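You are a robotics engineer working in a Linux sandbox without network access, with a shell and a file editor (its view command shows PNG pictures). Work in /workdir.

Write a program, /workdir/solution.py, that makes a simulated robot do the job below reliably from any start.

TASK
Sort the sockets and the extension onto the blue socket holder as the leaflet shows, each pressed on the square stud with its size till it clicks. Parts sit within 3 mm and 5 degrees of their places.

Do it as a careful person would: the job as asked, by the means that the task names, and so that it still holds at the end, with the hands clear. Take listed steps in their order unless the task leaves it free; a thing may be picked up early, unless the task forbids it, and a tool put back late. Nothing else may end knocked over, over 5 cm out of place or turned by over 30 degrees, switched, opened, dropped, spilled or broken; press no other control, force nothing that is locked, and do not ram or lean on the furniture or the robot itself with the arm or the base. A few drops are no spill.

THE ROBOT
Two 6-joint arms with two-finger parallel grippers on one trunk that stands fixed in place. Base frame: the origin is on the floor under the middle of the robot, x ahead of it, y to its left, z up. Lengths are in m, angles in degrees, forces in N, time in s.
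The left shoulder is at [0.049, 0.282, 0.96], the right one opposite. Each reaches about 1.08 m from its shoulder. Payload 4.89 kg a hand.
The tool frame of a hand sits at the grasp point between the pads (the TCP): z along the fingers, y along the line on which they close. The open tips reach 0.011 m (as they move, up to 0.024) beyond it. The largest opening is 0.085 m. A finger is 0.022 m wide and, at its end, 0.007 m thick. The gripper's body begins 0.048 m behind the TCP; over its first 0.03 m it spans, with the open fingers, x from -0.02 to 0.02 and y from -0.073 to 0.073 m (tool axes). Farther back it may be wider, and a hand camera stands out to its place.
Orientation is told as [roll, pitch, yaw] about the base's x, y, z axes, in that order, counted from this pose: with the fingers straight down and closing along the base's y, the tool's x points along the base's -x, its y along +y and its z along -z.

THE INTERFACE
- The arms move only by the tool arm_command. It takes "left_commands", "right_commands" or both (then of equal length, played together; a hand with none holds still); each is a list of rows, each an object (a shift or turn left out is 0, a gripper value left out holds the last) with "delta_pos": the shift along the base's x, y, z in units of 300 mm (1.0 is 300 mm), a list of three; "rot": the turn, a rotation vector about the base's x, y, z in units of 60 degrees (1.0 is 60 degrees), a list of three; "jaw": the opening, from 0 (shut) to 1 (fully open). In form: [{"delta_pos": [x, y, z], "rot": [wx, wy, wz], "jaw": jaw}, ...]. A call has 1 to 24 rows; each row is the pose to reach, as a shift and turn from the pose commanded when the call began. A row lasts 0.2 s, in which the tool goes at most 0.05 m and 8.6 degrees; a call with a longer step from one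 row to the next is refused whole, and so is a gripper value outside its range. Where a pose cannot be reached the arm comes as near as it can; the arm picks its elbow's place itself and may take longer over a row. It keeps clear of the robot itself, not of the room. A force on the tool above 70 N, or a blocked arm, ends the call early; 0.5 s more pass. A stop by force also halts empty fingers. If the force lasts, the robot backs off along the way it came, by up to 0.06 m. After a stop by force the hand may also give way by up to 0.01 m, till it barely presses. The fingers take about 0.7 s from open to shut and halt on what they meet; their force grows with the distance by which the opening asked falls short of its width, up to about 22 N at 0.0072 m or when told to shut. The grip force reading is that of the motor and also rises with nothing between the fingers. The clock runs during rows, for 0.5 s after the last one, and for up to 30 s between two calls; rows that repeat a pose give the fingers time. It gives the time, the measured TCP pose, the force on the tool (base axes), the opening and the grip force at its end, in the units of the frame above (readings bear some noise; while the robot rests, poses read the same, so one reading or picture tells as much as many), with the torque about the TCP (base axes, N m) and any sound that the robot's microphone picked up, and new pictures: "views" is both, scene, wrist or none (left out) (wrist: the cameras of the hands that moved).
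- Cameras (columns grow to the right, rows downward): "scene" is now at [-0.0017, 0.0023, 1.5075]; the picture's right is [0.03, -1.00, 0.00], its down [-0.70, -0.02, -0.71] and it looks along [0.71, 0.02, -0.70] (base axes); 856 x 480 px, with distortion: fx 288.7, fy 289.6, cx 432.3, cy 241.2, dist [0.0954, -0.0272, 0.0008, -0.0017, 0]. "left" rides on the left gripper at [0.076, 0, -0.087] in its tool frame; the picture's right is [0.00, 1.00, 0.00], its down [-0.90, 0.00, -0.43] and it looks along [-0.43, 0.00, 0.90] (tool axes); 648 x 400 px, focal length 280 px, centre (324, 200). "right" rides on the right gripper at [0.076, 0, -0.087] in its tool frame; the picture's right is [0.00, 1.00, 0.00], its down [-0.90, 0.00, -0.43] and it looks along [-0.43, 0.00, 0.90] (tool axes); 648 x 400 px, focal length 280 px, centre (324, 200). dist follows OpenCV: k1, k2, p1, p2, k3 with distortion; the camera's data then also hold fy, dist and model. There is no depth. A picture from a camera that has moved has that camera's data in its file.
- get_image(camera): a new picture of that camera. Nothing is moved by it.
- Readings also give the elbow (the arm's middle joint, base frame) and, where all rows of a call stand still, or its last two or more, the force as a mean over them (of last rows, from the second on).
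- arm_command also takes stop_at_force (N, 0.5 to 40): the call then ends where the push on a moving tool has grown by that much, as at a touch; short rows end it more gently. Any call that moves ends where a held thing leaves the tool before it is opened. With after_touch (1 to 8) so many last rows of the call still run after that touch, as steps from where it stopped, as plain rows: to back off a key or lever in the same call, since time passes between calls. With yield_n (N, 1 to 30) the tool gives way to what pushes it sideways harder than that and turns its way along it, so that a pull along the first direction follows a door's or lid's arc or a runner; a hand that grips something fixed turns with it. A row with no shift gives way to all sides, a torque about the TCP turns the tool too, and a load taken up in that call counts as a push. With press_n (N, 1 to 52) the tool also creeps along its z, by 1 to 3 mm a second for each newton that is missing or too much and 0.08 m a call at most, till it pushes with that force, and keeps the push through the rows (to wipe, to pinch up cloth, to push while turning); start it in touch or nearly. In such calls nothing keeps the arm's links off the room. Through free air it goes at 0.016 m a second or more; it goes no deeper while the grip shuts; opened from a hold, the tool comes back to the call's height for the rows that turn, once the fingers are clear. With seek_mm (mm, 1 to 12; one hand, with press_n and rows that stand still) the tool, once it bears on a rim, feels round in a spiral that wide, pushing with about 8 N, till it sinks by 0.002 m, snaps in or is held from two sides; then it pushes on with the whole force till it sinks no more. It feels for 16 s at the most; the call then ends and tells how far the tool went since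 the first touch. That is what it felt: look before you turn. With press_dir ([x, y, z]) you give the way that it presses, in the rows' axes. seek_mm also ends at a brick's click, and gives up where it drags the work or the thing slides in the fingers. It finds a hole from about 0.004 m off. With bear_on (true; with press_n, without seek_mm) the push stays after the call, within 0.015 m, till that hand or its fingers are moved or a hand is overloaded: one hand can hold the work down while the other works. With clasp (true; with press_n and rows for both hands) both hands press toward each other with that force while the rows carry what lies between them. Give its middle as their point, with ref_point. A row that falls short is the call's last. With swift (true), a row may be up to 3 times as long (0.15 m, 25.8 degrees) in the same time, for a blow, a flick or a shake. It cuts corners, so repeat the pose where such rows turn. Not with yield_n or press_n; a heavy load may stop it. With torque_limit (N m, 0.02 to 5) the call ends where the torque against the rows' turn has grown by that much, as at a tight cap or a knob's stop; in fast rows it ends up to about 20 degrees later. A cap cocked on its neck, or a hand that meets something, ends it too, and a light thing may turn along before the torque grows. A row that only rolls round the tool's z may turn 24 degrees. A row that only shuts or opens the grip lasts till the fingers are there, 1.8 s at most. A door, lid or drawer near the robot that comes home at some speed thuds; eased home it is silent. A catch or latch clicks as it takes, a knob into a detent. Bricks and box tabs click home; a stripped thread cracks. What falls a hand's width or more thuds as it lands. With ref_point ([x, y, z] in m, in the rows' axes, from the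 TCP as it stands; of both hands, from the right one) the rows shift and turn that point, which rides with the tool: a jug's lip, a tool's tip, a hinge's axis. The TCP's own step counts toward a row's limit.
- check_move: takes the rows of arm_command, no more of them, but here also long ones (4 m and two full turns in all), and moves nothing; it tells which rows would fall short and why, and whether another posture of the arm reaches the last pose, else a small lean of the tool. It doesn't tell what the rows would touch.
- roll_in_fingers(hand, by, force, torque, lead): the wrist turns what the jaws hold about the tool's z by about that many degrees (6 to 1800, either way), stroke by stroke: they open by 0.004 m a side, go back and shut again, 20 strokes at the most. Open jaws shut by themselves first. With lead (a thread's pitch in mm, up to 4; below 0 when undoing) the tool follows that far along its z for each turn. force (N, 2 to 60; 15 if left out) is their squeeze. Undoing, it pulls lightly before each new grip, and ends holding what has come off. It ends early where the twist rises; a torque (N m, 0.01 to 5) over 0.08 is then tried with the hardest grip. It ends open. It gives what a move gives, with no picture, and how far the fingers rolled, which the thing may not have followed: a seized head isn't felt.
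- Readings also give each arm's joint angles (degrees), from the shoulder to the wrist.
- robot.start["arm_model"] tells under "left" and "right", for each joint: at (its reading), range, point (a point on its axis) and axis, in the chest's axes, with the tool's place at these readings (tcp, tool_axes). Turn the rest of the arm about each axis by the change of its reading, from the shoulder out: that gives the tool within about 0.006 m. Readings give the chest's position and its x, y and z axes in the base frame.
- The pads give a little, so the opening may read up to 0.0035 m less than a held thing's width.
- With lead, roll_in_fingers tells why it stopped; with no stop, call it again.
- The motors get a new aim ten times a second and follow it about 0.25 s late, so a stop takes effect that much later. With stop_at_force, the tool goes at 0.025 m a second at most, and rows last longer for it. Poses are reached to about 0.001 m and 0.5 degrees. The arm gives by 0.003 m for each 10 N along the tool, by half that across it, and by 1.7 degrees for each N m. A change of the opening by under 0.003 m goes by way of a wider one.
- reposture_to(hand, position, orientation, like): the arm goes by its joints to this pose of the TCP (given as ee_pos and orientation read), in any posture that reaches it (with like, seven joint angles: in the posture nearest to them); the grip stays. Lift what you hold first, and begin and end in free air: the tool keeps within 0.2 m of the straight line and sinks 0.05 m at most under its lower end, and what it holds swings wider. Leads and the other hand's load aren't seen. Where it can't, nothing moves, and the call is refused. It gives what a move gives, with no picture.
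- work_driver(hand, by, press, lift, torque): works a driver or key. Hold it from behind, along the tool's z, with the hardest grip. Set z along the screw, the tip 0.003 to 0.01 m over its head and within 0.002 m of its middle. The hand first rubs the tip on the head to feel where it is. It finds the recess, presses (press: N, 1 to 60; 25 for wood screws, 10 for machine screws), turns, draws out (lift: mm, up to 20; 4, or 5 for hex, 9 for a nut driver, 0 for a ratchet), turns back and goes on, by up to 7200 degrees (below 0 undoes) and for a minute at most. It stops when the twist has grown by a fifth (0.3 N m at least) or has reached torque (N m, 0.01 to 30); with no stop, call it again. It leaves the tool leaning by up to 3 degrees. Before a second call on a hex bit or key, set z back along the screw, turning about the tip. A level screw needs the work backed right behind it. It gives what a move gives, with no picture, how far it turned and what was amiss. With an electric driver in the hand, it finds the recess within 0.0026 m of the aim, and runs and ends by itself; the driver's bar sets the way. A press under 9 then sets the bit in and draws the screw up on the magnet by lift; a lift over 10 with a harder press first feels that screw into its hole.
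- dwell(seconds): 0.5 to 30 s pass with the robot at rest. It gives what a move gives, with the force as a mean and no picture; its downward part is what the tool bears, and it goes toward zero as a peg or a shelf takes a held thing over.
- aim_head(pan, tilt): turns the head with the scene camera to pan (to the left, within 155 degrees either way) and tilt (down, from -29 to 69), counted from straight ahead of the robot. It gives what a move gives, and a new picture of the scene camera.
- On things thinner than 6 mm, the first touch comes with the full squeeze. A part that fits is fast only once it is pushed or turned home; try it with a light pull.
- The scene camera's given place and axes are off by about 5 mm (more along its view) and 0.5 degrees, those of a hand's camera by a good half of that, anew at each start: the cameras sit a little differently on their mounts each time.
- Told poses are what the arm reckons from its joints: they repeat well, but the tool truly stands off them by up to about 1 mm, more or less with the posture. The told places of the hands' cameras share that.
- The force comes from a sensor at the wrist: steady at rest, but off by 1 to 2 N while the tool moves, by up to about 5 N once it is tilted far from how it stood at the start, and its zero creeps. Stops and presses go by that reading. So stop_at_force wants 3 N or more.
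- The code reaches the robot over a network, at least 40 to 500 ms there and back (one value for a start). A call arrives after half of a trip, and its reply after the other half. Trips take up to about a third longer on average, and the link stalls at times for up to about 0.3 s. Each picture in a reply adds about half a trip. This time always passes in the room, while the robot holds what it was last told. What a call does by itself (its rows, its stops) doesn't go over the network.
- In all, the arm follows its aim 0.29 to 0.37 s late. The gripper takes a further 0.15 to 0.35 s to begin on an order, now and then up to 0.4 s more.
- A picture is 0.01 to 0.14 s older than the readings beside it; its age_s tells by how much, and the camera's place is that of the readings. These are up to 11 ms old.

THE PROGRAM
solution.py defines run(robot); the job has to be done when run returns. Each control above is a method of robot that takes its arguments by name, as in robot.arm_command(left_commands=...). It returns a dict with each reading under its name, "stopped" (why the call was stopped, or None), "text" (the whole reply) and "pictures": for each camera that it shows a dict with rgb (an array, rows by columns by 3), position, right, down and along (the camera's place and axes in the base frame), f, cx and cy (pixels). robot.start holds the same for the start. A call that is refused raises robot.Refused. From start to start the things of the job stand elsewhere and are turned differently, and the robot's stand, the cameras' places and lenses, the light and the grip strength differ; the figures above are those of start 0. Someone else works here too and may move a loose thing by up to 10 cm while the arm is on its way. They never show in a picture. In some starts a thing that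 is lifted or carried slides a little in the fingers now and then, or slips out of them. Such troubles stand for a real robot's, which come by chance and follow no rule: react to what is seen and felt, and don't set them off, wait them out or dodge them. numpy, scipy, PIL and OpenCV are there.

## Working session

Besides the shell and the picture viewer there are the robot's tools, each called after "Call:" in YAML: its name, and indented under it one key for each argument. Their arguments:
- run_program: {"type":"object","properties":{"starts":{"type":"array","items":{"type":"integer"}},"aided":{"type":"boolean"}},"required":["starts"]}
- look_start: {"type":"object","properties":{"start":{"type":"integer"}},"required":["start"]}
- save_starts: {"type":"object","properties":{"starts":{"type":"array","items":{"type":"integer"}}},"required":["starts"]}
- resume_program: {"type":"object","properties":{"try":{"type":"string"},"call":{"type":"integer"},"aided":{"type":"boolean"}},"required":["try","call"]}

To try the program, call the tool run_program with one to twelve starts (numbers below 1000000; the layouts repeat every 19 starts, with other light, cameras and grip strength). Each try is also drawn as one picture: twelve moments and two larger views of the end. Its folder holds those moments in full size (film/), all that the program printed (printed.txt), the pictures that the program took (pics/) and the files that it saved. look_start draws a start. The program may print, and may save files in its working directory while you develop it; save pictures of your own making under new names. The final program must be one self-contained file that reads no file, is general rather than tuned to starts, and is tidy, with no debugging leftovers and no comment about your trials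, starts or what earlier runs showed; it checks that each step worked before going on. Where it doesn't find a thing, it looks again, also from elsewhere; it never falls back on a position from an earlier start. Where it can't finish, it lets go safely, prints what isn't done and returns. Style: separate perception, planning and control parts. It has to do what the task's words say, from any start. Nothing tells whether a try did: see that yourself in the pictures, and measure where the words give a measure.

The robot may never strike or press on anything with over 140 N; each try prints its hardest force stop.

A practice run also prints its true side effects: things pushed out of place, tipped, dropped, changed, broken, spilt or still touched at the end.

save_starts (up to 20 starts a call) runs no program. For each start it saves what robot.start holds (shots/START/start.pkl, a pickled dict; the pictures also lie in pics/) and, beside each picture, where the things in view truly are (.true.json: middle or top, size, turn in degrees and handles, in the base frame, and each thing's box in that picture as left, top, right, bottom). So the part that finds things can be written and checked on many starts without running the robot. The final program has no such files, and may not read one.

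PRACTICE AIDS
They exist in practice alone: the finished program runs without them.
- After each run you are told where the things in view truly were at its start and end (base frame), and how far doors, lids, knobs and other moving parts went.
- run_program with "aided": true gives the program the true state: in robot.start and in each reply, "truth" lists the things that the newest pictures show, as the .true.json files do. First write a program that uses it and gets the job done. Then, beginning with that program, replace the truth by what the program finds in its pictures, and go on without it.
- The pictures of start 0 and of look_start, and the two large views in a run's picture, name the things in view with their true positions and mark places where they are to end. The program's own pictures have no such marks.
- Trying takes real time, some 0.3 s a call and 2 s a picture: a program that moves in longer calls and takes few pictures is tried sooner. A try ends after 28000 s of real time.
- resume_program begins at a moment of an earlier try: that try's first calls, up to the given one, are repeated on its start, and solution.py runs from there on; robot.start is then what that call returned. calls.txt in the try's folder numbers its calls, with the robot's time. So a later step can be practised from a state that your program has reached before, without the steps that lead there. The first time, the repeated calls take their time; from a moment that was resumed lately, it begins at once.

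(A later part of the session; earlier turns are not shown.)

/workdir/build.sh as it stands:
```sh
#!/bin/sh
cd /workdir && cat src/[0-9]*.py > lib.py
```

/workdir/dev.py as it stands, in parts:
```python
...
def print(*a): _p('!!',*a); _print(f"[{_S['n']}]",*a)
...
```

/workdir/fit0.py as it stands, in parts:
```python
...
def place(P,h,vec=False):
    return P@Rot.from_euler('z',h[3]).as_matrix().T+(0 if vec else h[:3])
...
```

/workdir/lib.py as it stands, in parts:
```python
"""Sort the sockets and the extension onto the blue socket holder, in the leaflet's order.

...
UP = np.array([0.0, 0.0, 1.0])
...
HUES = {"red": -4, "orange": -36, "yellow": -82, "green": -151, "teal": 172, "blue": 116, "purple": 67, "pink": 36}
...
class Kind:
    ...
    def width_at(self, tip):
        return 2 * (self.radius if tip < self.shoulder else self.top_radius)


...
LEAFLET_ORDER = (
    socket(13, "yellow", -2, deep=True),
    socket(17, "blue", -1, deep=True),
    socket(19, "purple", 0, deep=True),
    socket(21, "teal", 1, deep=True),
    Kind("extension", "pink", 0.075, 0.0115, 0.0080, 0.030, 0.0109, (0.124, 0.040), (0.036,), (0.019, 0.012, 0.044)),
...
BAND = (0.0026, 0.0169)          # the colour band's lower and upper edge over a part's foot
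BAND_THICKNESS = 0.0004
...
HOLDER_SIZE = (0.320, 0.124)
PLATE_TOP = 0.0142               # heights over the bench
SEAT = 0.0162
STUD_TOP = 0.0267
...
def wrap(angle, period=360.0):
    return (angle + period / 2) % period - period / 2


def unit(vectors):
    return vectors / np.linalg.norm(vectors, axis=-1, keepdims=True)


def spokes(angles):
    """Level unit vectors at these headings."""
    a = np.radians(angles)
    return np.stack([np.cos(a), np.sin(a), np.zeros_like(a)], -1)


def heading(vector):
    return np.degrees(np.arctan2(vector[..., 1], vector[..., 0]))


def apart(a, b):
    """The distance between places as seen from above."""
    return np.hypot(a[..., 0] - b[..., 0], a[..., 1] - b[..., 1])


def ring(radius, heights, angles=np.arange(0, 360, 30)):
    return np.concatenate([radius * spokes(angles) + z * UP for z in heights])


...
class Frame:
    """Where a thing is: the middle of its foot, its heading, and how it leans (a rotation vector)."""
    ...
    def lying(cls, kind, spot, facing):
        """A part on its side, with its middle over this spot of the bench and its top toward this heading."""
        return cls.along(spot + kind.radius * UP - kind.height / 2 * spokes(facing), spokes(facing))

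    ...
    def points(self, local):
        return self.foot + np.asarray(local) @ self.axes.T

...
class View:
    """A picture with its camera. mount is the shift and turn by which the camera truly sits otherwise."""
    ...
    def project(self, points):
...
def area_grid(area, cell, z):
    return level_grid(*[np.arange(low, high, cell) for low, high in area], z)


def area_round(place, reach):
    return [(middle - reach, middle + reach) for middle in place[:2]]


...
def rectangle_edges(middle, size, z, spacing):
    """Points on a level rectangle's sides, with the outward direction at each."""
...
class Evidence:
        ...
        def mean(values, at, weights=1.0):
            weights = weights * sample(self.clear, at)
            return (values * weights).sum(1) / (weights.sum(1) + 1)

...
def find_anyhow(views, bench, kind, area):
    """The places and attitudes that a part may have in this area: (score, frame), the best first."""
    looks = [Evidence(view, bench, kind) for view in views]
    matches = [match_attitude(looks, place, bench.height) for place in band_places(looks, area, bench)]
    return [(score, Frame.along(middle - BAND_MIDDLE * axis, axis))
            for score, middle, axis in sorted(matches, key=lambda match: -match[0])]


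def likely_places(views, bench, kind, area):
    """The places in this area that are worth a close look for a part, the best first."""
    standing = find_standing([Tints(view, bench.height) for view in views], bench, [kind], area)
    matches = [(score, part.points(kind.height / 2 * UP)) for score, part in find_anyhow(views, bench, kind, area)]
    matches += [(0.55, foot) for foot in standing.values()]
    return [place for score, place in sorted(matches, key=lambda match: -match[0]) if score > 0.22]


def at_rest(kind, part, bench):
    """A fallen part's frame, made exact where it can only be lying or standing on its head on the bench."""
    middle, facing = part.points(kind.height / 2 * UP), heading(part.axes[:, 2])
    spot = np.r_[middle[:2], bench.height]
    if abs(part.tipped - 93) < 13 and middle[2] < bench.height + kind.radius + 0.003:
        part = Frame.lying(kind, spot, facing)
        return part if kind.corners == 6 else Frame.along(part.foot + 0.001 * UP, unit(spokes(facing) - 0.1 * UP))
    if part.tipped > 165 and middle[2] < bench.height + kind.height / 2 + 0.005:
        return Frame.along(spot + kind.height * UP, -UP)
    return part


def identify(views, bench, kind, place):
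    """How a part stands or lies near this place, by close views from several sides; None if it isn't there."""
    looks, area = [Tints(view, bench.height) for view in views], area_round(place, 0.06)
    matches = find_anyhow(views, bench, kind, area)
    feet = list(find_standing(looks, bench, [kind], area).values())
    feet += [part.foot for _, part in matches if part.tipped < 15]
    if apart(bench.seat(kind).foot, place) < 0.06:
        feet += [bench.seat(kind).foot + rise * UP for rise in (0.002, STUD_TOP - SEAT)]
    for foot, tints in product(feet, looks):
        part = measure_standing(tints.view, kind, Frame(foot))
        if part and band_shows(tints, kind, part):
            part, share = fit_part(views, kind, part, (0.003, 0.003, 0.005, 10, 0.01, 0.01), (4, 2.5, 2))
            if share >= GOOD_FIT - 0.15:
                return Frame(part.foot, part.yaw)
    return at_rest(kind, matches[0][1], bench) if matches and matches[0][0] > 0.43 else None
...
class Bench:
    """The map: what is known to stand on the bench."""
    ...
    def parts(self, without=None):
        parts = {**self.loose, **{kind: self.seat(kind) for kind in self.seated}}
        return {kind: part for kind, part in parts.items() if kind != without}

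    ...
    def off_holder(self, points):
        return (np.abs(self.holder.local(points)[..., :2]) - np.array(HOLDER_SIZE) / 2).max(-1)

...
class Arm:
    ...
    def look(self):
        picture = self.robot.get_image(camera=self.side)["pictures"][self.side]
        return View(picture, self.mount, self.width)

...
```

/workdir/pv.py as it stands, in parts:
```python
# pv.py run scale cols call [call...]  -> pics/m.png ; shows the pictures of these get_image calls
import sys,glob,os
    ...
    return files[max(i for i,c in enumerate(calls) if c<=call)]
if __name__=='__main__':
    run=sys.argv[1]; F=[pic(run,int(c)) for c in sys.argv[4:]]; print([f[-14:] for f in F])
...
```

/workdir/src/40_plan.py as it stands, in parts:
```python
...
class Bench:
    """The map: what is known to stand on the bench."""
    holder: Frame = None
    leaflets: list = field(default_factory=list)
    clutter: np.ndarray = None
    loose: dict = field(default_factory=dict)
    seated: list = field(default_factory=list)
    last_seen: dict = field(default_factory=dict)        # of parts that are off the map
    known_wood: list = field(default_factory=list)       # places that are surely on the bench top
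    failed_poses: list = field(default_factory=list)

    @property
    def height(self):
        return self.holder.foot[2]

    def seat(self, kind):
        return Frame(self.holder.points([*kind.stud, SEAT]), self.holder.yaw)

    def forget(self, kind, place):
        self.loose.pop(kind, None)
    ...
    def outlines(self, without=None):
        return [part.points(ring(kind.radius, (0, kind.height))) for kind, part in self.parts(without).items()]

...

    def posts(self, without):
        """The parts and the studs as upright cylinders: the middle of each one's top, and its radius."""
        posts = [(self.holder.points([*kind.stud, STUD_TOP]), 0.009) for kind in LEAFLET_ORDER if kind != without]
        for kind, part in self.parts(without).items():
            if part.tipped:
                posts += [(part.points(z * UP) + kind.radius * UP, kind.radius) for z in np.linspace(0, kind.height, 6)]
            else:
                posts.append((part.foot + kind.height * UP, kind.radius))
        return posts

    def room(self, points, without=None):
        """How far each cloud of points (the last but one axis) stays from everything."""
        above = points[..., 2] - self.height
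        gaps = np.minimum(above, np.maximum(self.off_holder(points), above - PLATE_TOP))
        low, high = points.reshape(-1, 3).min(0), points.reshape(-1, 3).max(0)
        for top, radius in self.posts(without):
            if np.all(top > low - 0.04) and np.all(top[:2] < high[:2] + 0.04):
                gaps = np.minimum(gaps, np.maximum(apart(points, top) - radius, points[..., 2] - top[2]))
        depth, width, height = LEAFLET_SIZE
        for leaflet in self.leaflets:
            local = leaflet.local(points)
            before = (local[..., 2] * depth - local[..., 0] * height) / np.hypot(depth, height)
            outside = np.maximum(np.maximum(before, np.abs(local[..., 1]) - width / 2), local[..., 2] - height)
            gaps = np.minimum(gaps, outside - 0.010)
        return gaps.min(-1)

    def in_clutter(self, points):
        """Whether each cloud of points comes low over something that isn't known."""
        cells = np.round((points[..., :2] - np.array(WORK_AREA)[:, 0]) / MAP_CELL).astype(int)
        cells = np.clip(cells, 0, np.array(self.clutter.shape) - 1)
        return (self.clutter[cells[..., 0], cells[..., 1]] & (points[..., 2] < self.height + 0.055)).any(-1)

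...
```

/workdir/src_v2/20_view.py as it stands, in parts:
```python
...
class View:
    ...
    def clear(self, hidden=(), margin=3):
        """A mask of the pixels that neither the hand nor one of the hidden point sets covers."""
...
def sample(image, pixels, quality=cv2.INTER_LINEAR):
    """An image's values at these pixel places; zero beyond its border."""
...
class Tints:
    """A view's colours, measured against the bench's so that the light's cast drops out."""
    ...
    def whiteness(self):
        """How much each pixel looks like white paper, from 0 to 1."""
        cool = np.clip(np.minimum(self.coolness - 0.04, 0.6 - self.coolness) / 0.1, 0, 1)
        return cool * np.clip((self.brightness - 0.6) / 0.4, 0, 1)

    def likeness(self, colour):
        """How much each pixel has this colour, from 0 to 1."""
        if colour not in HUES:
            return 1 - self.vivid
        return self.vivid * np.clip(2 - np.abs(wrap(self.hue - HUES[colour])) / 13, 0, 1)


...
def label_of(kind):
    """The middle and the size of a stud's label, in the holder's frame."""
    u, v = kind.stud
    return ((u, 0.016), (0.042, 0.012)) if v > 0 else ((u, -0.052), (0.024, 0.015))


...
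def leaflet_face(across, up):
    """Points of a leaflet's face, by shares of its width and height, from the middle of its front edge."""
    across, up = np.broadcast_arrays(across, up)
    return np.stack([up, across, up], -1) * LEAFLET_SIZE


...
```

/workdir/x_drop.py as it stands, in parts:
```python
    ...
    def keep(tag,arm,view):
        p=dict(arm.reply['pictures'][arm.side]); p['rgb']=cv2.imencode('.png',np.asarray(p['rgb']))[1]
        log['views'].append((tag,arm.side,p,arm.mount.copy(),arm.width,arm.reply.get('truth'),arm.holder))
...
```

```bash
cd /workdir && cat > de.py <<'EOF'
# loader for dump.pkl: events with views, bench and the true centre of the part looked for
from lib import *
import pickle,glob,os
K={k.name:k for k in LEAFLET_ORDER}
def unpack(d):
    v=View.__new__(View); v.__dict__.update({k:x for k,x in d.items() if k!='png'})
    v.rgb=cv2.imdecode(d['png'],1).astype(np.float32); v.light=(v.rgb/255)**2.2; return v
def bench_of(e):
    b=Bench(Frame(*e['holder']),[Frame(*l) for l in e['leaflets']],e['clutter'],{K[n]:Frame(*f) for n,f in e['loose'].items()},[K[n] for n in e['seated']])
    b.known_wood=e.get('wood',[]); return b
def truth_of(e):
    k,b=K[e['kind']],bench_of(e); out=[]
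    for T in e['truths']:
        for t in T:
            c=np.array(t['centre'])
            if abs(t['size'][0]-2*k.radius)<0.0008 and abs(t['size'][2]-k.height)<0.0008 and all(np.linalg.norm(c-p.points(o.height/2*UP))>0.008 for o,p in b.parts(k).items()) and all(np.linalg.norm(c-x[0])>0.003 for x in out): out.append((c,t.get('tilt') or 0))
    return out
def shrink(run):
    D,P=pickle.load(open(f'runs/{run}/dump.pkl','rb')); keep=[]; wood=None
    for e in D:
        b=bench_of(e)
        if wood is None: wood=[*b.holder.points(rectangle_edges((0,0),HOLDER_SIZE,0,0.02)[0]),*(p.foot for p in b.loose.values())]
        e['wood']=wood; e['true']=truth_of(e); e['run']=run
        same=[o for o in keep if o['tag']==e['tag'] and o['kind']==e['kind'] and len(o['views'])==len(e['views']) and (e['tag']=='sweep' or apart(o['place'],e['place'])<0.02) and str(o['true'])==str(e['true'])]
        if not same: keep.append(e)
    os.makedirs('ev',exist_ok=True)
    for e in keep: pickle.dump((e,[P[i] for i in e['views']]),open(f"ev/{run[-2:]}_{e['call']:04d}_{e['tag']}.pkl",'wb'))
    return len(D),len(keep)
def load(name):
    e,P=pickle.load(open(name if '/' in name else glob.glob(f'ev/{name}*')[0],'rb')); return e,[unpack(p) for p in P],bench_of(e),K[e['kind']]
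if __name__=='__main__':
    import sys
    for run in sys.argv[1:]: print(run,shrink(run))
EOF
python de.py 017_start44 017_start45 017_start46 017_start47 017_start48 017_start49; ls ev | grep -c identify; ls ev | grep -c sweep; nproc; df -h /workdir | tail -1
cat > t24.py <<'EOF'
# identify on all events: compares with truth
from de import *
import sys,time
from multiprocessing import Pool
cv2.setNumThreads(1)
def one(f):
    e,V,b,k=load(f); t0=time.time()
    T=[t for t in e['true'] if apart(t[0],e['place'])<0.065]
    R=find_anyhow(V,b,k,area_round(e['place'],0.06))
    err=[min([np.linalg.norm(p.points(k.height/2*UP)-c)+0.0003*abs(p.tipped-tl) for c,tl in e['true']]+[1]) for s,p in R]
    good=max([s for (s,p),x in zip(R,err) if x<0.008],default=0); bad=max([s for (s,p),x in zip(R,err) if x>=0.008],default=0)
    return f[3:10],k.name.replace('socket ','').replace('deep ','d').replace('extension','ext'),T and (T[0][1],'H' if b.off_holder(T[0][0])<0.005 else ''),good,bad,time.time()-t0
if __name__=='__main__':
    R=Pool(4).map(one,sorted(glob.glob('ev/*identify.pkl')))
    pickle.dump(R,open('t24.pkl','wb'))
    P=[r for r in R if r[2]]; N=[r for r in R if not r[2]]
    print('present',len(P),'good scores',np.percentile([r[3] for r in P],[5,10,25,50,75]).round(2),'time',np.mean([r[5] for r in R]).round(1))
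    print(' weak:',' | '.join('%s %s/%d%s %d,%d'%(r[0],r[1],*r[2],100*r[3],100*r[4]) for r in P if r[3]<float(sys.argv[1]) or r[4]>r[3]))
    print('absent',len(N),'ghosts',np.percentile([r[4] for r in N if r[3]<r[4]],[50,75,90,95,100]).round(2))
    print(' worst:',' | '.join('%s %s %d'%(r[0],r[1],100*r[4]) for r in sorted([r for r in N if r[3]<r[4]],key=lambda r:-r[4])[:12]))
EOF
time python t24.py 0.45
```

```text
017_start44 (38, 16)
017_start45 (11, 11)
017_start46 (186, 19)
017_start47 (165, 29)
017_start48 (110, 53)
017_start49 (93, 28)
123
33
2
/dev/vda        252G  5.6G   76G   7% /
present 70 good scores [0.   0.   0.26 0.47 0.6 ] time 2.8
 weak: 44_0146 d17/0 35,25 | 44_0564 19/0 28,23 | 44_0641 22/0 0,12 | 44_0660 22/0H 40,43 | 45_0365 17/2H 35,20 | 45_0451 19/0 26,9 | 45_0523 22/0 0,41 | 46_1569 d21/0 13,7 | 46_1773 13/0 31,12 | 47_0244 10/0 43,25 | 47_0353 14/180H 37,38 | 47_0367 14/180H 28,31 | 47_0374 14/180H 32,23 | 47_0471 14/180H 27,0 | 47_0696 14/180H 0,48 | 47_2256 22/0 0,10 | 48_0289 d21/0 22,7 | 48_0429 ext/96 0,20 | 48_0534 ext/0 37,28 | 48_0624 10/0 0,41 | 48_0644 10/15H 35,42 | 48_0876 17/180H 27,37 | 48_0883 17/180H 29,33 | 48_0992 19/0 26,11 | 48_1062 22/0 0,31 | 48_1095 22/0 13,43 | 49_0151 d17/2H 32,17 | 49_0227 d19/0 21,9 | 49_0425 14/0H 24,22 | 49_0446 14/0H 0,0 | 49_0763 17/0 36,14 | 49_0840 22/0 0,14 | 49_0876 22/0 0,5 | 49_0903 22/90 0,57 | 49_0910 22/90 0,27
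absent 53 ghosts [0.35 0.42 0.49 0.53 0.56]
 worst: 48_1452 d19 56 | 47_1547 17 55 | 46_2037 d19 53 | 48_1081 22 51 | 45_0509 22 50 | 49_0418 14 48 | 44_0612 22 47 | 45_0556 22 47 | 48_1157 d19 46 | 48_1048 22 45 | 45_0542 22 45 | 47_0197 10 42
real	1m32.878s
user	2m45.370s
sys	0m12.900s
```

```bash
cd /workdir && cat > t25.py <<'EOF'
# crops round the true place (or the place looked at) for events; -m overlays the best match
from de import *
import sys
def crop(v,c,R=45,Z=2.2,part=None,k=None):
    u=v.project(c); im=np.clip(v.rgb*1.3,0,255).astype(np.uint8)
    M=np.array([[Z,0,-(u[0]-R)*Z],[0,Z,-(u[1]-R)*Z]]); o=cv2.warpAffine(im,M,(int(2*R*Z),)*2,flags=cv2.INTER_CUBIC)
    if part is not None:
        for z,r,col in ((0,k.radius,(255,0,0)),(k.height,k.top_radius,(0,255,0))):
            for p in (v.project(part.points(ring(r,(z,),np.arange(0,360,20))))-u+R)*Z: cv2.circle(o,tuple(int(x) for x in p),1,col,-1)
    return o
def sheet(rows,cols=2):
    rows+=[np.zeros_like(rows[0])]*(-len(rows)%cols)
    cv2.imwrite('pics/m.png',np.vstack([np.hstack(rows[i:i+cols]) for i in range(0,len(rows),cols)])[...,::-1])
if __name__=='__main__':
    rows=[]
    for n in sys.argv[1:]:
        e,V,b,k=load(n); c=e['true'][0][0] if e['true'] else e['place']
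        r=np.hstack([crop(v,c) for v in V[:3]]); cv2.putText(r,n+' '+k.name,(2,12),0,.45,(255,255,0)); rows.append(r)
    sheet(rows)
EOF
python t25.py 47_0353 48_0876 49_0903 48_0429 49_0425 44_0641 48_0644 47_0696
```

```text
(no output)
```

View /workdir/pics/m.png

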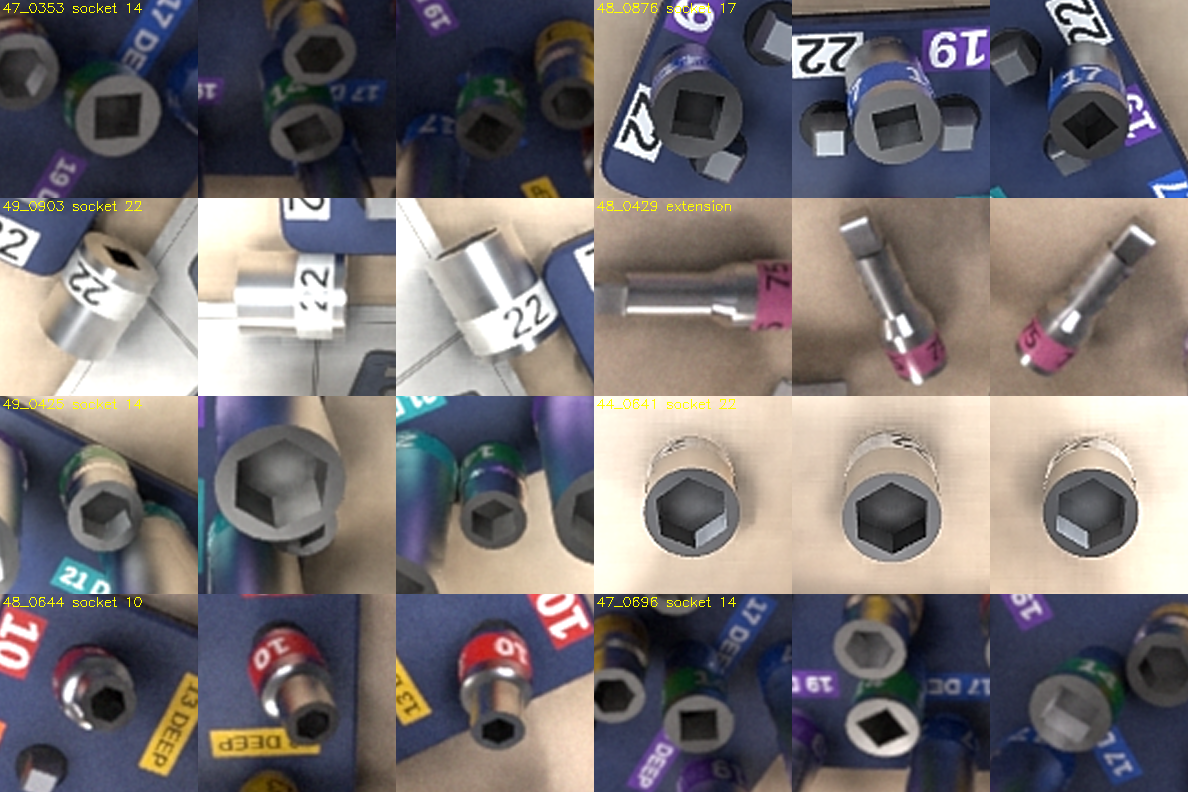

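```bash
cd /workdir && cp src/35_fallen.py src_v2/35_fallen.py && cat > src/35_fallen.py <<'EOF'


# ---- a part that may have fallen any way ----------------------------------------------

EDGE_BLURS = (3.0, 1.6, 0.8)     # in pixels, from the first rough search to the last fine one
SURE_MATCH, WEAK_MATCH = 0.30, 0.20


def edge_field(view):
    """The picture's edges, as vectors at twice the angle of each one's direction and about 1 long."""
    shade = np.log(cv2.GaussianBlur(view.rgb, (0, 0), 0.9) + 25)
    dy, dx = np.gradient(shade, axis=(0, 1))
    field = np.stack([(dy * dy - dx * dx).sum(2), -2 * (dx * dy).sum(2)], -1)
    steepness = np.sqrt((dx * dx + dy * dy).sum(2, keepdims=True))
    nearby = cv2.dilate(steepness, np.ones((3, 3)))[..., None]
    return field / (nearby ** 2 + 0.045 ** 2)


def label_outline(bench, kind):
    middle, size = label_of(kind)
    return bench.holder.points(rectangle_edges(middle, np.add(size, 0.003), PLATE_TOP, 0.002)[0])


def holder_marks(bench):
    """The things on the holder that have edges of their own: labels, studs and the plate's four sides."""
    corners = np.array([(1, 1, 0), (1, -1, 0), (-1, -1, 0), (-1, 1, 0), (1, 1, 0)]) * (*HOLDER_SIZE, 0) / 2
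    sides = [np.r_[corners[i:i + 2], corners[i:i + 2] + PLATE_TOP * UP] for i in range(4)]
    studs = [ring(0.0095, (PLATE_TOP, STUD_TOP - 0.003)) + (*kind.stud, 0) for kind in LEAFLET_ORDER]
    return [label_outline(bench, kind) for kind in LEAFLET_ORDER] + [bench.holder.points(mark) for mark in sides + studs]


@lru_cache(maxsize=None)
def round_edges(kind):
    """The edges that a part shows to a camera on its x side, however it is turned about its own axis.

    Gives points from its middle, the direction along the edge at each, and whether each shows
    with the side (first column), the top (second) or the foot (third) toward the camera.
    """
    front, back, round_about = np.linspace(-72, 72, 5), np.linspace(108, 252, 5), np.arange(0, 360, 45)
    side, top, foot = np.eye(3)
    crown = kind.top_radius if kind.corners == 6 else 0.006
    arcs = [(z, kind.radius + BAND_THICKNESS, 0.75 * front, side) for z in BAND]
    arcs += [(0.0, kind.radius - 0.0002, front, side + foot), (0.0, kind.radius - 0.0002, back, foot),
             (kind.height, crown, front, side + top), (kind.height, crown, back, top), (0.0, 0.0072, round_about, foot)]
    if kind.corners == 6:
        arcs.append((kind.height, 0.525 * kind.flats, round_about, top))
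    rows = [(radius * spokes(angle) + z * UP, spokes(angle + 90), shown)
            for z, radius, angles, shown in arcs for angle in angles]
    rows += [((0.0, sign * kind.width_at(z) / 2, z), UP, side) for sign in (1, -1)
             for z in np.linspace(0.005, kind.height - (0.003 if kind.corners == 6 else 0.017), 7)]
    points, along, shown = (np.array(column, np.float32) for column in zip(*rows))
    return points - np.float32(kind.height / 2 * UP), along, shown


class Evidence:
    """What one view tells of a part of this kind, beyond what the things on the map explain."""

    def __init__(self, view, bench, kind):
        self.view, self.kind = view, kind
        tints, paper = Tints(view, bench.height), [leaflet.points(leaflet_face([-0.5, 0.5], [[0], [1]])).reshape(-1, 3)
                                                   for leaflet in bench.leaflets]
        self.clear, self.unmarked = view.clear(bench.outlines(kind), margin=2), view.clear(holder_marks(bench), margin=1)
        field = edge_field(view) * (self.clear * (0.35 + 0.65 * self.unmarked))[..., None]
        self.edges = {blur: cv2.GaussianBlur(field, (0, 0), blur) * np.hypot(1, blur / 1.3) for blur in EDGE_BLURS}
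        if kind.colour in HUES:
            alike = [other for other in LEAFLET_ORDER if abs(wrap(HUES.get(other.colour, 1e9) - HUES[kind.colour])) < 40]
            self.colour = tints.likeness(kind.colour) * view.clear([label_outline(bench, other) for other in alike], margin=1)
        else:
            self.colour = tints.whiteness * self.unmarked
        if kind.colour == "blue":
            plate = bench.holder.points(rectangle_edges((0, 0), np.add(HOLDER_SIZE, 0.01), PLATE_TOP, 0.002)[0])
            self.colour *= np.clip((tints.coolness - 0.8) / 0.3, 0.1 + 0.9 * view.clear([plate], margin=1), 1)
        self.colour *= self.clear
        off_paper = view.clear(paper, margin=1)
        strange = cv2.blur(np.linalg.norm(field, axis=2) * self.unmarked * off_paper, (21, 21))
        self.patches = np.minimum(strange / 0.15, 1) * (0.25 + np.minimum(cv2.blur(self.colour * off_paper, (13, 13)) / 0.3, 0.75))

    def weight(self, middles):
        nearness = np.clip((0.50 - np.linalg.norm(middles - self.view.position, axis=-1)) / 0.3, 0, 1)
        return nearness * sample(self.clear, self.view.project(middles))

    def scores(self, middles, axes, blur):
        """How well the part matches with its middle at these places and its top these ways."""
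        view, kind = self.view, self.kind
        toward = unit(view.position - middles)
        rise = (toward * axes).sum(1, keepdims=True)
        near = unit(toward - rise * axes + 1e-9)
        frames = np.stack([near, np.cross(axes, near), axes], 1)

        def pixels(local):
            return view.project(middles[:, None] + local @ frames)

        def colour_at(heights):
            local = ring(kind.radius, np.array(heights) - kind.height / 2, np.linspace(-55, 55, 4))
            return sample(self.colour, pixels(local)).mean(1)

        points, along, shown = round_edges(kind)
        at = pixels(points)
        dx, dy = np.moveaxis(unit(pixels(points + 1e-4 * along) - at + 1e-12), -1, 0)
        found = sample(self.edges[blur], at)
        agreement = np.minimum(found[..., 0] * (dx * dx - dy * dy) + found[..., 1] * 2 * dx * dy, 1)
        facing = np.clip(np.hstack([1.5 * np.sqrt(1 - rise ** 2) - 0.2, 3 * rise - 0.5, -3 * rise - 0.5]), 0, 1)
        weights = np.minimum(facing @ shown.T, 1)
        outline = (weights * agreement).sum(1) / (weights * (0.5 + 0.5 * sample(self.clear, at))).sum(1)
        band = colour_at((0.006, 0.0135)) - 0.5 * colour_at((0.024,))
        return outline * (0.6 + 0.4 * np.clip(band / 0.5, 0, 1))


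def joint_scores(looks, middles, axes, blur=EDGE_BLURS[-1]):
    weights = [look.weight(middles) for look in looks]
    return sum(weight * look.scores(middles, axes, blur) for weight, look in zip(weights, looks)) / (sum(weights) + 0.3)


def hang_below_middle(kind, axes):
    """How far a part with its top these ways reaches below its middle."""
    aslant = np.hypot(axes[:, 0], axes[:, 1])
    return np.maximum(kind.radius * aslant + kind.height / 2 * axes[:, 2], kind.top_radius * aslant - kind.height / 2 * axes[:, 2])


def plausibility(bench, kind, middles, axes):
    """From 1 for a part that rests on something to 0 for one that floats or lies within other things."""
    level = spokes(heading(axes) + 90)
    frames = np.stack([level, np.cross(axes, level), axes], 1)
    skin = np.concatenate([ring(kind.width_at(z) / 2, (z - kind.height / 2,), np.arange(0, 360, 45))
                           for z in np.linspace(0, kind.height, 5)] + [ring(0.0, (-kind.height / 2, kind.height / 2), [0])])
    points = middles[:, None] + skin @ frames
    return np.clip(2 - np.maximum(-bench.room(points, kind), bench.room(points, None, own=kind)) / 0.004, 0, 1)


def match_attitudes(looks, bench, place, reach, count):
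    """The part's best matches to these views round this place: (score, frame), the best first."""
    random, kind = np.random.default_rng(0), looks[0].kind
    looks = sorted(looks, key=lambda look: -look.weight(place[None])[0])[:5]
    middles = place + random.uniform(-reach, reach, (count, 3))
    axes = unit(random.normal(0, 1, (count, 3)) * random.choice([(1, 1, 0.02), (1, 1, 0.02), (1, 1, 1), (1, 1, 200)], count))
    rest = random.choice([PLATE_TOP, PLATE_TOP, SEAT, STUD_TOP, 0.0], count) * (bench.off_holder(middles) < 0.005)
    middles[:, 2] = bench.height + rest + hang_below_middle(kind, axes)
    keen = np.argsort(-sum(sample(look.patches, look.view.project(middles)) for look in looks))[:count // 3]
    middles, axes = middles[keen], axes[keen]
    for blur, spread, kept in zip(np.repeat(EDGE_BLURS, 4), np.geomspace(0.003, 0.0003, 12), np.geomspace(200, 12, 12)):
        scores = joint_scores(looks, middles, axes, blur)
        best = np.argsort(-scores)[:int(8 * kept)]
        scores[best] *= plausibility(bench, kind, middles[best], axes[best])
        best = best[np.argsort(-scores[best])]
        _, first = np.unique(np.round(np.hstack([middles[best] / (3 * spread), axes[best] / (100 * spread)])), axis=0, return_index=True)
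        best = best[np.sort(first)[:int(kept)]]
        score, middle, axis = scores[best[0]], middles[best[0]], axes[best[0]]
        parents = random.choice(best, 700)
        flipped = np.where(random.random((700, 1)) < 0.1, -1, 1)
        middles = np.r_[middles[best], middles[parents] + random.normal(0, 0.6 * spread, (700, 3))]
        axes = np.r_[axes[best], flipped * unit(axes[parents] + random.normal(0, 0.9 * spread / kind.height, (700, 3)))]
    return score, Frame.along(middle - kind.height / 2 * axis, axis)


def find_anyhow(views, bench, kind, area):
    looks = [Evidence(view, bench, kind) for view in views]
    return [match_attitudes(looks, bench, np.r_[np.mean(area, 1), bench.height + 0.02], 0.06, 45000)]
EOF
sed -n '/^def likely_places/,$p' src_v2/35_fallen.py | sed '1i\\n' >> src/35_fallen.py
python - <<'EOF'
p='/workdir/src/40_plan.py'; s=open(p).read()
s=s.replace('''    def room(self, points, without=None):''','''    def room(self, points, without=None, own=None):''')
s=s.replace("        for top, radius in self.posts(without):","        for top, radius in self.posts(without, own):")
s=s.replace("    def posts(self, without):","    def posts(self, without, own):").replace("for kind, part in self.parts(without).items():\n            if part.tipped:","for kind, part in self.parts(without or own).items():\n            if part.tipped:")
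open(p,'w').write(s)
p='/workdir/src/20_view.py'; s=open(p).read()
s=s.replace("np.clip((self.brightness - 0.6) / 0.4, 0, 1)","np.clip((self.brightness - 0.35) / 0.3, 0, 1)")
open(p,'w').write(s)
EOF
./build.sh; sed -i 's/Pool(4)/Pool(2)/' t24.py; time python t24.py 0.3
```

```text
present 70 good scores [0.09 0.21 0.25 0.29 0.31] time 1.8
 weak: 44_0115 d17/90 25,0 | 44_0188 d17/90 28,0 | 44_0548 19/90 22,0 | 44_0641 22/0 27,0 | 45_0435 19/90 27,0 | 45_0523 22/0 25,0 | 46_1569 d21/0 29,0 | 46_1666 12/90H 23,0 | 46_1681 12/90 29,0 | 46_1755 13/68H 25,0 | 47_0227 10/90 23,0 | 47_0353 14/180H 19,0 | 47_0367 14/180H 21,0 | 47_0374 14/180H 21,0 | 47_0471 14/180H 21,0 | 47_0696 14/180H 21,0 | 47_2256 22/0 0,22 | 48_0273 d21/42H 22,0 | 48_0289 d21/0 29,0 | 48_0371 ext/96 26,0 | 48_0387 ext/96 29,0 | 48_0402 ext/96 26,0 | 48_0417 ext/96 25,0 | 48_0429 ext/96 27,0 | 48_0443 ext/96 26,0 | 48_0474 ext/96 28,0 | 48_0489 ext/96 27,0 | 48_0517 ext/96 29,0 | 48_0644 10/15H 24,0 | 48_0672 10/15H 29,0 | 48_0876 17/180H 19,0 | 48_0883 17/180H 22,0 | 48_1062 22/0 29,0 | 48_1095 22/0 27,0 | 49_0195 d19/90 29,0 | 49_0425 14/0H 26,0 | 49_0446 14/0H 22,0 | 49_0733 17/90 25,0 | 49_0840 22/0 0,23 | 49_0876 22/0 27,0 | 49_0903 22/90 0,8 | 49_0910 22/90 0,8
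absent 53 ghosts [0.08 0.12 0.18 0.2  0.23]
 worst: 45_0509 22 22 | 47_2040 17 22 | 49_0418 14 20 | 47_2033 17 19 | 47_1799 17 18 | 47_1547 17 18 | 49_0597 14 17 | 47_0516 14 17 | 49_0604 14 16 | 49_0695 17 14 | 47_1495 17 13 | 47_0412 14 12
real	1m54.650s
user	3m30.326s
sys	0m6.476s
```

```bash
cd /workdir && cat > t26.py <<'EOF'
from t25 import *
np.set_printoptions(precision=0,suppress=True,linewidth=200)
rows=[]
for n in sys.argv[1:]:
    e,V,b,k=load(n); s,p=find_anyhow(V,b,k,area_round(e['place'],0.06))[0]; c=p.points(k.height/2*UP)
    print(n,k.name,'place',e['place']*1e3,'->%.2f'%s,c*1e3,round(p.tipped),'true',[(t*1e3,tl) for t,tl in e['true']])
    r=np.hstack([crop(v,c,part=p,k=k) for v in V[:3]]); cv2.putText(r,n+' '+k.name,(2,12),0,.45,(255,255,0)); rows.append(r)
sheet(rows)
EOF
python t26.py 45_0509 47_2040 49_0418 47_1799 49_0597 47_0516 47_2256 49_0840 | sed 's/array//g'
```

```text
45_0509 socket 22 place [ 694. -166.  887.] ->0.23 [ 628. -192.  764.] 154 true [(([ 622., -194.,  759.]), 0)]
47_2040 socket 17 place [ 638. -627.  767.] ->0.22 [ 614. -685.  756.] 176 true [(([-287., -658.,   13.]), 90)]
49_0418 socket 14 place [737.  90. 880.] ->0.20 [768. 155. 787.] 5 true [(([775., 167., 773.]), 0)]
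47_1799 socket 17 place [ 603. -550.  803.] ->0.19 [ 622. -563.  759.] 82 true [(([-287., -658.,   13.]), 90)]
49_0597 socket 14 place [ 677. -427.  775.] ->0.18 [ 658. -434.  753.] 89 true [(([775., 167., 773.]), 0)]
47_0516 socket 14 place [ 586. -439.  770.] ->0.18 [ 561. -432.  757.] 100 true [(([660.,  95., 773.]), 180)]
47_2256 socket 22 place [ 630. -170.  759.] ->0.23 [ 637. -171.  762.] 29 true [(([ 630., -170.,  759.]), 0)]
49_0840 socket 22 place [631. -10. 739.] ->0.23 [637.  -9. 760.] 27 true [(([631., -10., 759.]), 0)]
```

View /workdir/pics/m.png

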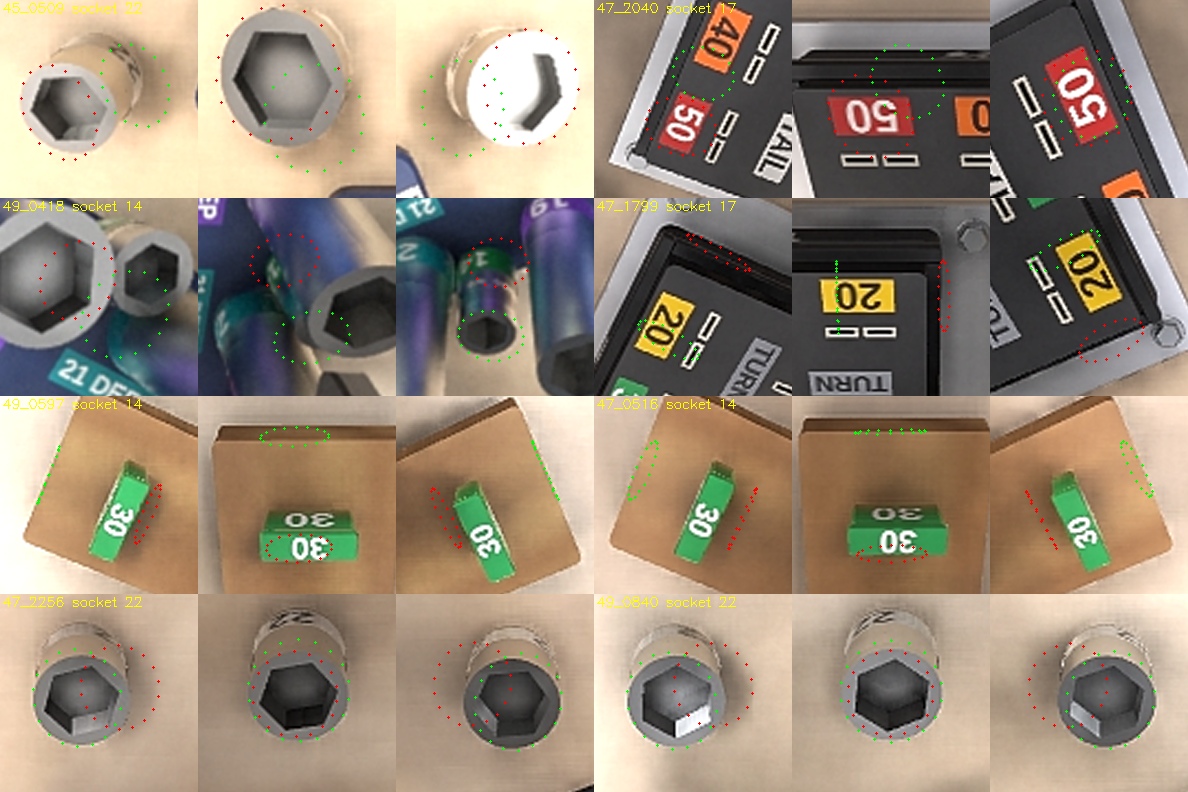

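```bash
cd /workdir && python - <<'EOF'
p='/workdir/src/35_fallen.py'; s=open(p).read()
s=s.replace('''    return np.clip(2 - np.maximum(-bench.room(points, kind), bench.room(points, None, own=kind)) / 0.004, 0, 1)
''','''    others = replace(bench, loose={other: part for other, part in bench.loose.items() if other != kind}, paper_margin=-0.002)
    rests = np.clip(2 - np.maximum(-others.room(points, kind), others.room(points)) / 0.004, 0, 1)
    propped = replace(others, paper_margin=0.005).room(np.maximum(points, (-np.inf, -np.inf, bench.height + 0.01))) < 0.005
    steady = np.clip(np.maximum(2 - np.abs(axes[:, 2]) / 0.12, 2 - np.hypot(axes[:, 0], axes[:, 1]) / 0.08), 0.5, 1)
    return rests * np.maximum(steady, 0.9 * propped) * (1 - 0.35 * bench.in_clutter(middles[:, None]))
''')
s=s.replace("        return outline * (0.6 + 0.4 * np.clip(band / 0.5, 0, 1))","        return outline * (1.2 + 0.8 * np.clip(band / 0.5, 0, 1))")
s=s.replace('''        middles = np.r_[middles[best], middles[parents] + random.normal(0, 0.6 * spread, (700, 3))]
        axes = np.r_[axes[best], flipped * unit(axes[parents] + random.normal(0, 0.9 * spread / kind.height, (700, 3)))]
''','''        turned = unit(axes[parents] + random.normal(0, 1.2 * spread / kind.height, (700, 3)))
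        swung = random.uniform(-0.6, 0.6, (700, 1)) * kind.height * (axes[parents] - turned)
        middles = np.r_[middles[best], middles[parents] + swung + random.normal(0, 0.5 * spread, (700, 3))]
        axes = np.r_[axes[best], flipped * turned]
''')
open(p,'w').write(s)
p='/workdir/src/40_plan.py'; s=open(p).read()
s=s.replace('''    def room(self, points, without=None, own=None):''','''    def room(self, points, without=None):''')
s=s.replace("self.posts(without, own):","self.posts(without):").replace("def posts(self, without, own):","def posts(self, without):").replace("self.parts(without or own)","self.parts(without)")
s=s.replace("outside - 0.010)","outside - self.paper_margin)")
s=s.replace("    failed_poses: list = field(default_factory=list)\n","    failed_poses: list = field(default_factory=list)\n    paper_margin: float = 0.010                          # the leaflets' places are only roughly known\n")
open(p,'w').write(s)
EOF
./build.sh; time python t24.py 0.45
```

```text
present 70 good scores [0.4  0.44 0.51 0.58 0.62] time 1.6
 weak: 47_0353 14/180H 38,0 | 47_0367 14/180H 41,0 | 47_0374 14/180H 43,0 | 47_0471 14/180H 42,0 | 47_0696 14/180H 42,0 | 48_0644 10/15H 44,0 | 48_0876 17/180H 39,0 | 49_0903 22/90 0,17 | 49_0910 22/90 0,20
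absent 53 ghosts [0.14 0.19 0.25 0.29 0.4 ]
 worst: 49_0418 14 40 | 45_0509 22 38 | 49_0695 17 29 | 48_0760 13 27 | 47_1495 17 27 | 47_2033 17 25 | 47_1799 17 24 | 49_0688 17 23 | 47_1547 17 23 | 49_0597 14 23 | 47_2040 17 22 | 47_0516 14 22
real	1m41.997s
user	3m12.402s
sys	0m5.807s
```

```bash
cd /workdir && python - <<'EOF'
p='/workdir/src/35_fallen.py'; s=open(p).read()
s=s[:s.index('def find_anyhow')]
s=s.replace('''        off_paper = view.clear(paper, margin=1)
        strange = cv2.blur(np.linalg.norm(field, axis=2) * self.unmarked * off_paper, (21, 21))
''','''        off_paper = 0.25 + 0.75 * view.clear(paper, margin=1)
        strange = cv2.blur(np.linalg.norm(field, axis=2) * self.unmarked * off_paper, (21, 21))
''')
s=s.replace('''def match_attitudes(looks, bench, place, reach, count):
    """The part's best matches to these views round this place: (score, frame), the best first."""
    random, kind = np.random.default_rng(0), looks[0].kind
''','''def match_part(looks, bench, place, reach):
    """The score and the frame of the part that best matches these views within reach of this place."""
    random, kind, count = np.random.default_rng(0), looks[0].kind, int(1.2e7 * reach ** 2)
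''')
s=s.replace("SURE_MATCH, WEAK_MATCH = 0.30, 0.20","SURE_MATCH, WEAK_MATCH = 0.36, 0.28")
s+='''def likely_places(views, bench, kind, area):
    """The places in this area that are worth a close look for a part, the best first."""
    looks = [Evidence(view, bench, kind) for view in views]
    grid = np.array([area_grid(area, 0.006, bench.height + z) for z in (0.015, 0.030, 0.045)]).reshape(-1, 3)
    weights = [look.weight(grid) for look in looks]
    odd = sum(weight * sample(look.patches, look.view.project(grid)) for weight, look in zip(weights, looks))
    odd *= (1 - 0.6 * bench.in_clutter(grid[:, None])) * (bench.room(grid[:, None], kind) > -0.005) / (sum(weights) + 0.6)
    matches = []
    while len(matches) < 8 and odd.max() > 0.05:
        place = grid[odd.argmax()]
        odd[apart(grid, place) < 0.035] = 0
        matches.append(match_part(looks, bench, place, 0.012 + kind.height / 3))
    return [part.points(kind.height / 2 * UP) for score, part in sorted(matches, key=lambda match: -match[0]) if score > 0.12]


def at_rest(kind, part, bench):
    """A found part's frame, made exact where it can only be standing or lying on the bench."""
    middle, axis = part.points(kind.height / 2 * UP), part.axes[:, 2]
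    spot = np.r_[middle[:2], bench.height]
    if middle[2] > bench.height + hang_below_middle(kind, axis[None])[0] + 0.005:
        return part
    if abs(part.tipped - 93) < 10:
        part = Frame.lying(kind, spot, heading(axis))
        return part if kind.corners == 6 else Frame.along(part.foot + 0.001 * UP, unit(spokes(heading(axis)) - 0.1 * UP))
    if part.tipped > 170:
        return Frame.along(spot + kind.height * UP, -UP)
    return Frame(spot) if part.tipped < 8 else part


def identify(views, bench, kind, place):
    """How a part stands or lies near this place, by close views from several sides: the score and its frame."""
    score, part = match_part([Evidence(view, bench, kind) for view in views], bench, place, 0.06)
    return score, at_rest(kind, part, bench)
'''
open(p,'w').write(s)
EOF
./build.sh; sed -i 's/R=find_anyhow(V,b,k,area_round(e\[.place.\],0.06))/R=[identify(V,b,k,e["place"])]/' t24.py; sed -i "s/s,p=find_anyhow(V,b,k,area_round(e\['place'\],0.06))\[0\]/s,p=identify(V,b,k,e['place'])/" t26.py
cat > t27.py <<'EOF'
# sweeps: rank of the true place
from de import *
import sys,time
from multiprocessing import Pool
cv2.setNumThreads(1)
def one(f):
    e,V,b,k=load(f); t0=time.time(); area=e['place']
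    T=[t for t in e['true'] if t[0][2]>.7 and all(lo<x<hi for x,(lo,hi) in zip(t[0],area))]
    R=likely_places(V,b,k,area)
    rank=[i for i,p in enumerate(R) if any(apart(p,c)<0.04 for c,_ in T)]
    return '%s %s n%d %s/%d %.0fs'%(f[3:10],k.name.replace('socket ','').replace('deep ','d').replace('extension','ext'),len(V),(rank[0] if rank else 'MISS') if T else '-',len(R),time.time()-t0)
if __name__=='__main__': print(' | '.join(Pool(2).map(one,sorted(glob.glob('ev/*sweep.pkl')))))
EOF
time python t27.py; python t26.py 49_0903 49_0910 | sed 's/array//g'
```

```text
44_0108 d17 n4 0/2 10s | 44_0182 d17 n4 0/3 10s | 44_0620 22 n4 0/3 8s | 45_0429 19 n4 0/3 8s | 45_0517 22 n4 0/4 7s | 45_0550 22 n4 -/3 7s | 46_0142 d19 n4 -/0 10s | 46_0188 d19 n16 -/1 14s | 46_1532 d21 n4 -/4 10s | 47_0205 10 n4 0/3 7s | 47_0361 14 n4 0/5 7s | 47_0406 14 n16 0/5 13s | 47_1481 17 n4 -/2 7s | 47_1527 17 n16 -/4 9s | 48_0130 d19 n4 -/0 11s | 48_0176 d19 n16 -/3 14s | 48_0226 d19 n30 -/2 12s | 48_0338 ext n4 -/2 7s | 48_0364 ext n16 0/7 12s | 48_0437 ext n4 0/7 8s | 48_0510 ext n4 0/8 7s | 48_0582 10 n4 -/0 7s | 48_0652 10 n4 0/4 7s | 48_0870 17 n4 0/4 8s | 48_0916 17 n16 0/5 12s | 48_1056 22 n4 0/3 8s | 48_1089 22 n4 0/3 8s | 49_0189 d19 n4 0/7 11s | 49_0433 14 n4 0/8 9s | 49_0583 14 n16 0/8 11s | 49_0634 14 n30 0/6 14s | 49_0682 17 n4 -/6 8s | 49_0727 17 n16 0/7 11s
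49_0903 socket 22 place [871.  88. 894.] ->0.20 [897.  51. 772.] 141 true [(([913.,  54., 756.]), 90)]
49_0910 socket 22 place [913.  54. 756.] ->0.27 [902.  51. 775.] 130 true [(([913.,  54., 756.]), 90)]
real	2m46.473s
user	4m59.140s
sys	0m13.275s
```

```bash
cd /workdir && python - <<'EOF'
from de import *
np.set_printoptions(precision=3,suppress=True,linewidth=200)
e,V,b,k=load('49_0910'); c=e['true'][0][0]
print([(l.foot,l.yaw) for l in b.leaflets], b.holder.foot,b.holder.yaw)
looks=[Evidence(v,b,k) for v in V]; ax=spokes(np.arange(0,360,3.)); m=np.tile(c,(120,1))
s=joint_scores(looks,m,ax); i=s.argmax(); print(s[i],3*i,plausibility(b,k,m[i:i+1],ax[i:i+1]))
p=Frame.along(c-k.height/2*ax[i],ax[i]); print(replace(b,paper_margin=0).room(p.points(ring(k.radius,(0,k.height)))[None],k))
for n in ('44_0197','44_0204','44_0188'):
    try: e,V,b,k=load(n)
    except IndexError: continue
    s,p=identify(V,b,k,e['place']); print(n,s,p.foot,p.axes[:,2],[(l.foot,l.yaw) for l in b.leaflets],replace(b,paper_margin=0).room(p.points(ring(k.radius,(0,k.height)))[None],k))
cv2.imwrite('pics/m.png',np.hstack([load('49_0910')[1][1].rgb,V[1].rgb]).astype(np.uint8)[...,::-1])
EOF
grep -h -o '"name": "[^"]*leaflet[^}]*' shots/11/pics/000_scene.true.json shots/6/pics/000_scene.true.json | cut -c1-200
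```

```text
[(array([ 0.87, -0.64,  0.74]), np.float64(-2.0)), (array([ 0.9 , -0.06,  0.74]), np.float64(4.0))] [0.739 0.115 0.74 ] -1.3883674330079288
0.4060106385961602 270 [0.]
[-0.025]
44_0188 0.5690665040110834 [0.943 0.149 0.753] [ 0.434  0.901 -0.   ] [(array([1.005, 0.155, 0.741]), np.float64(4.0)), (array([ 0.94 , -0.58 ,  0.741]), np.float64(-2.0))] [0.]
```

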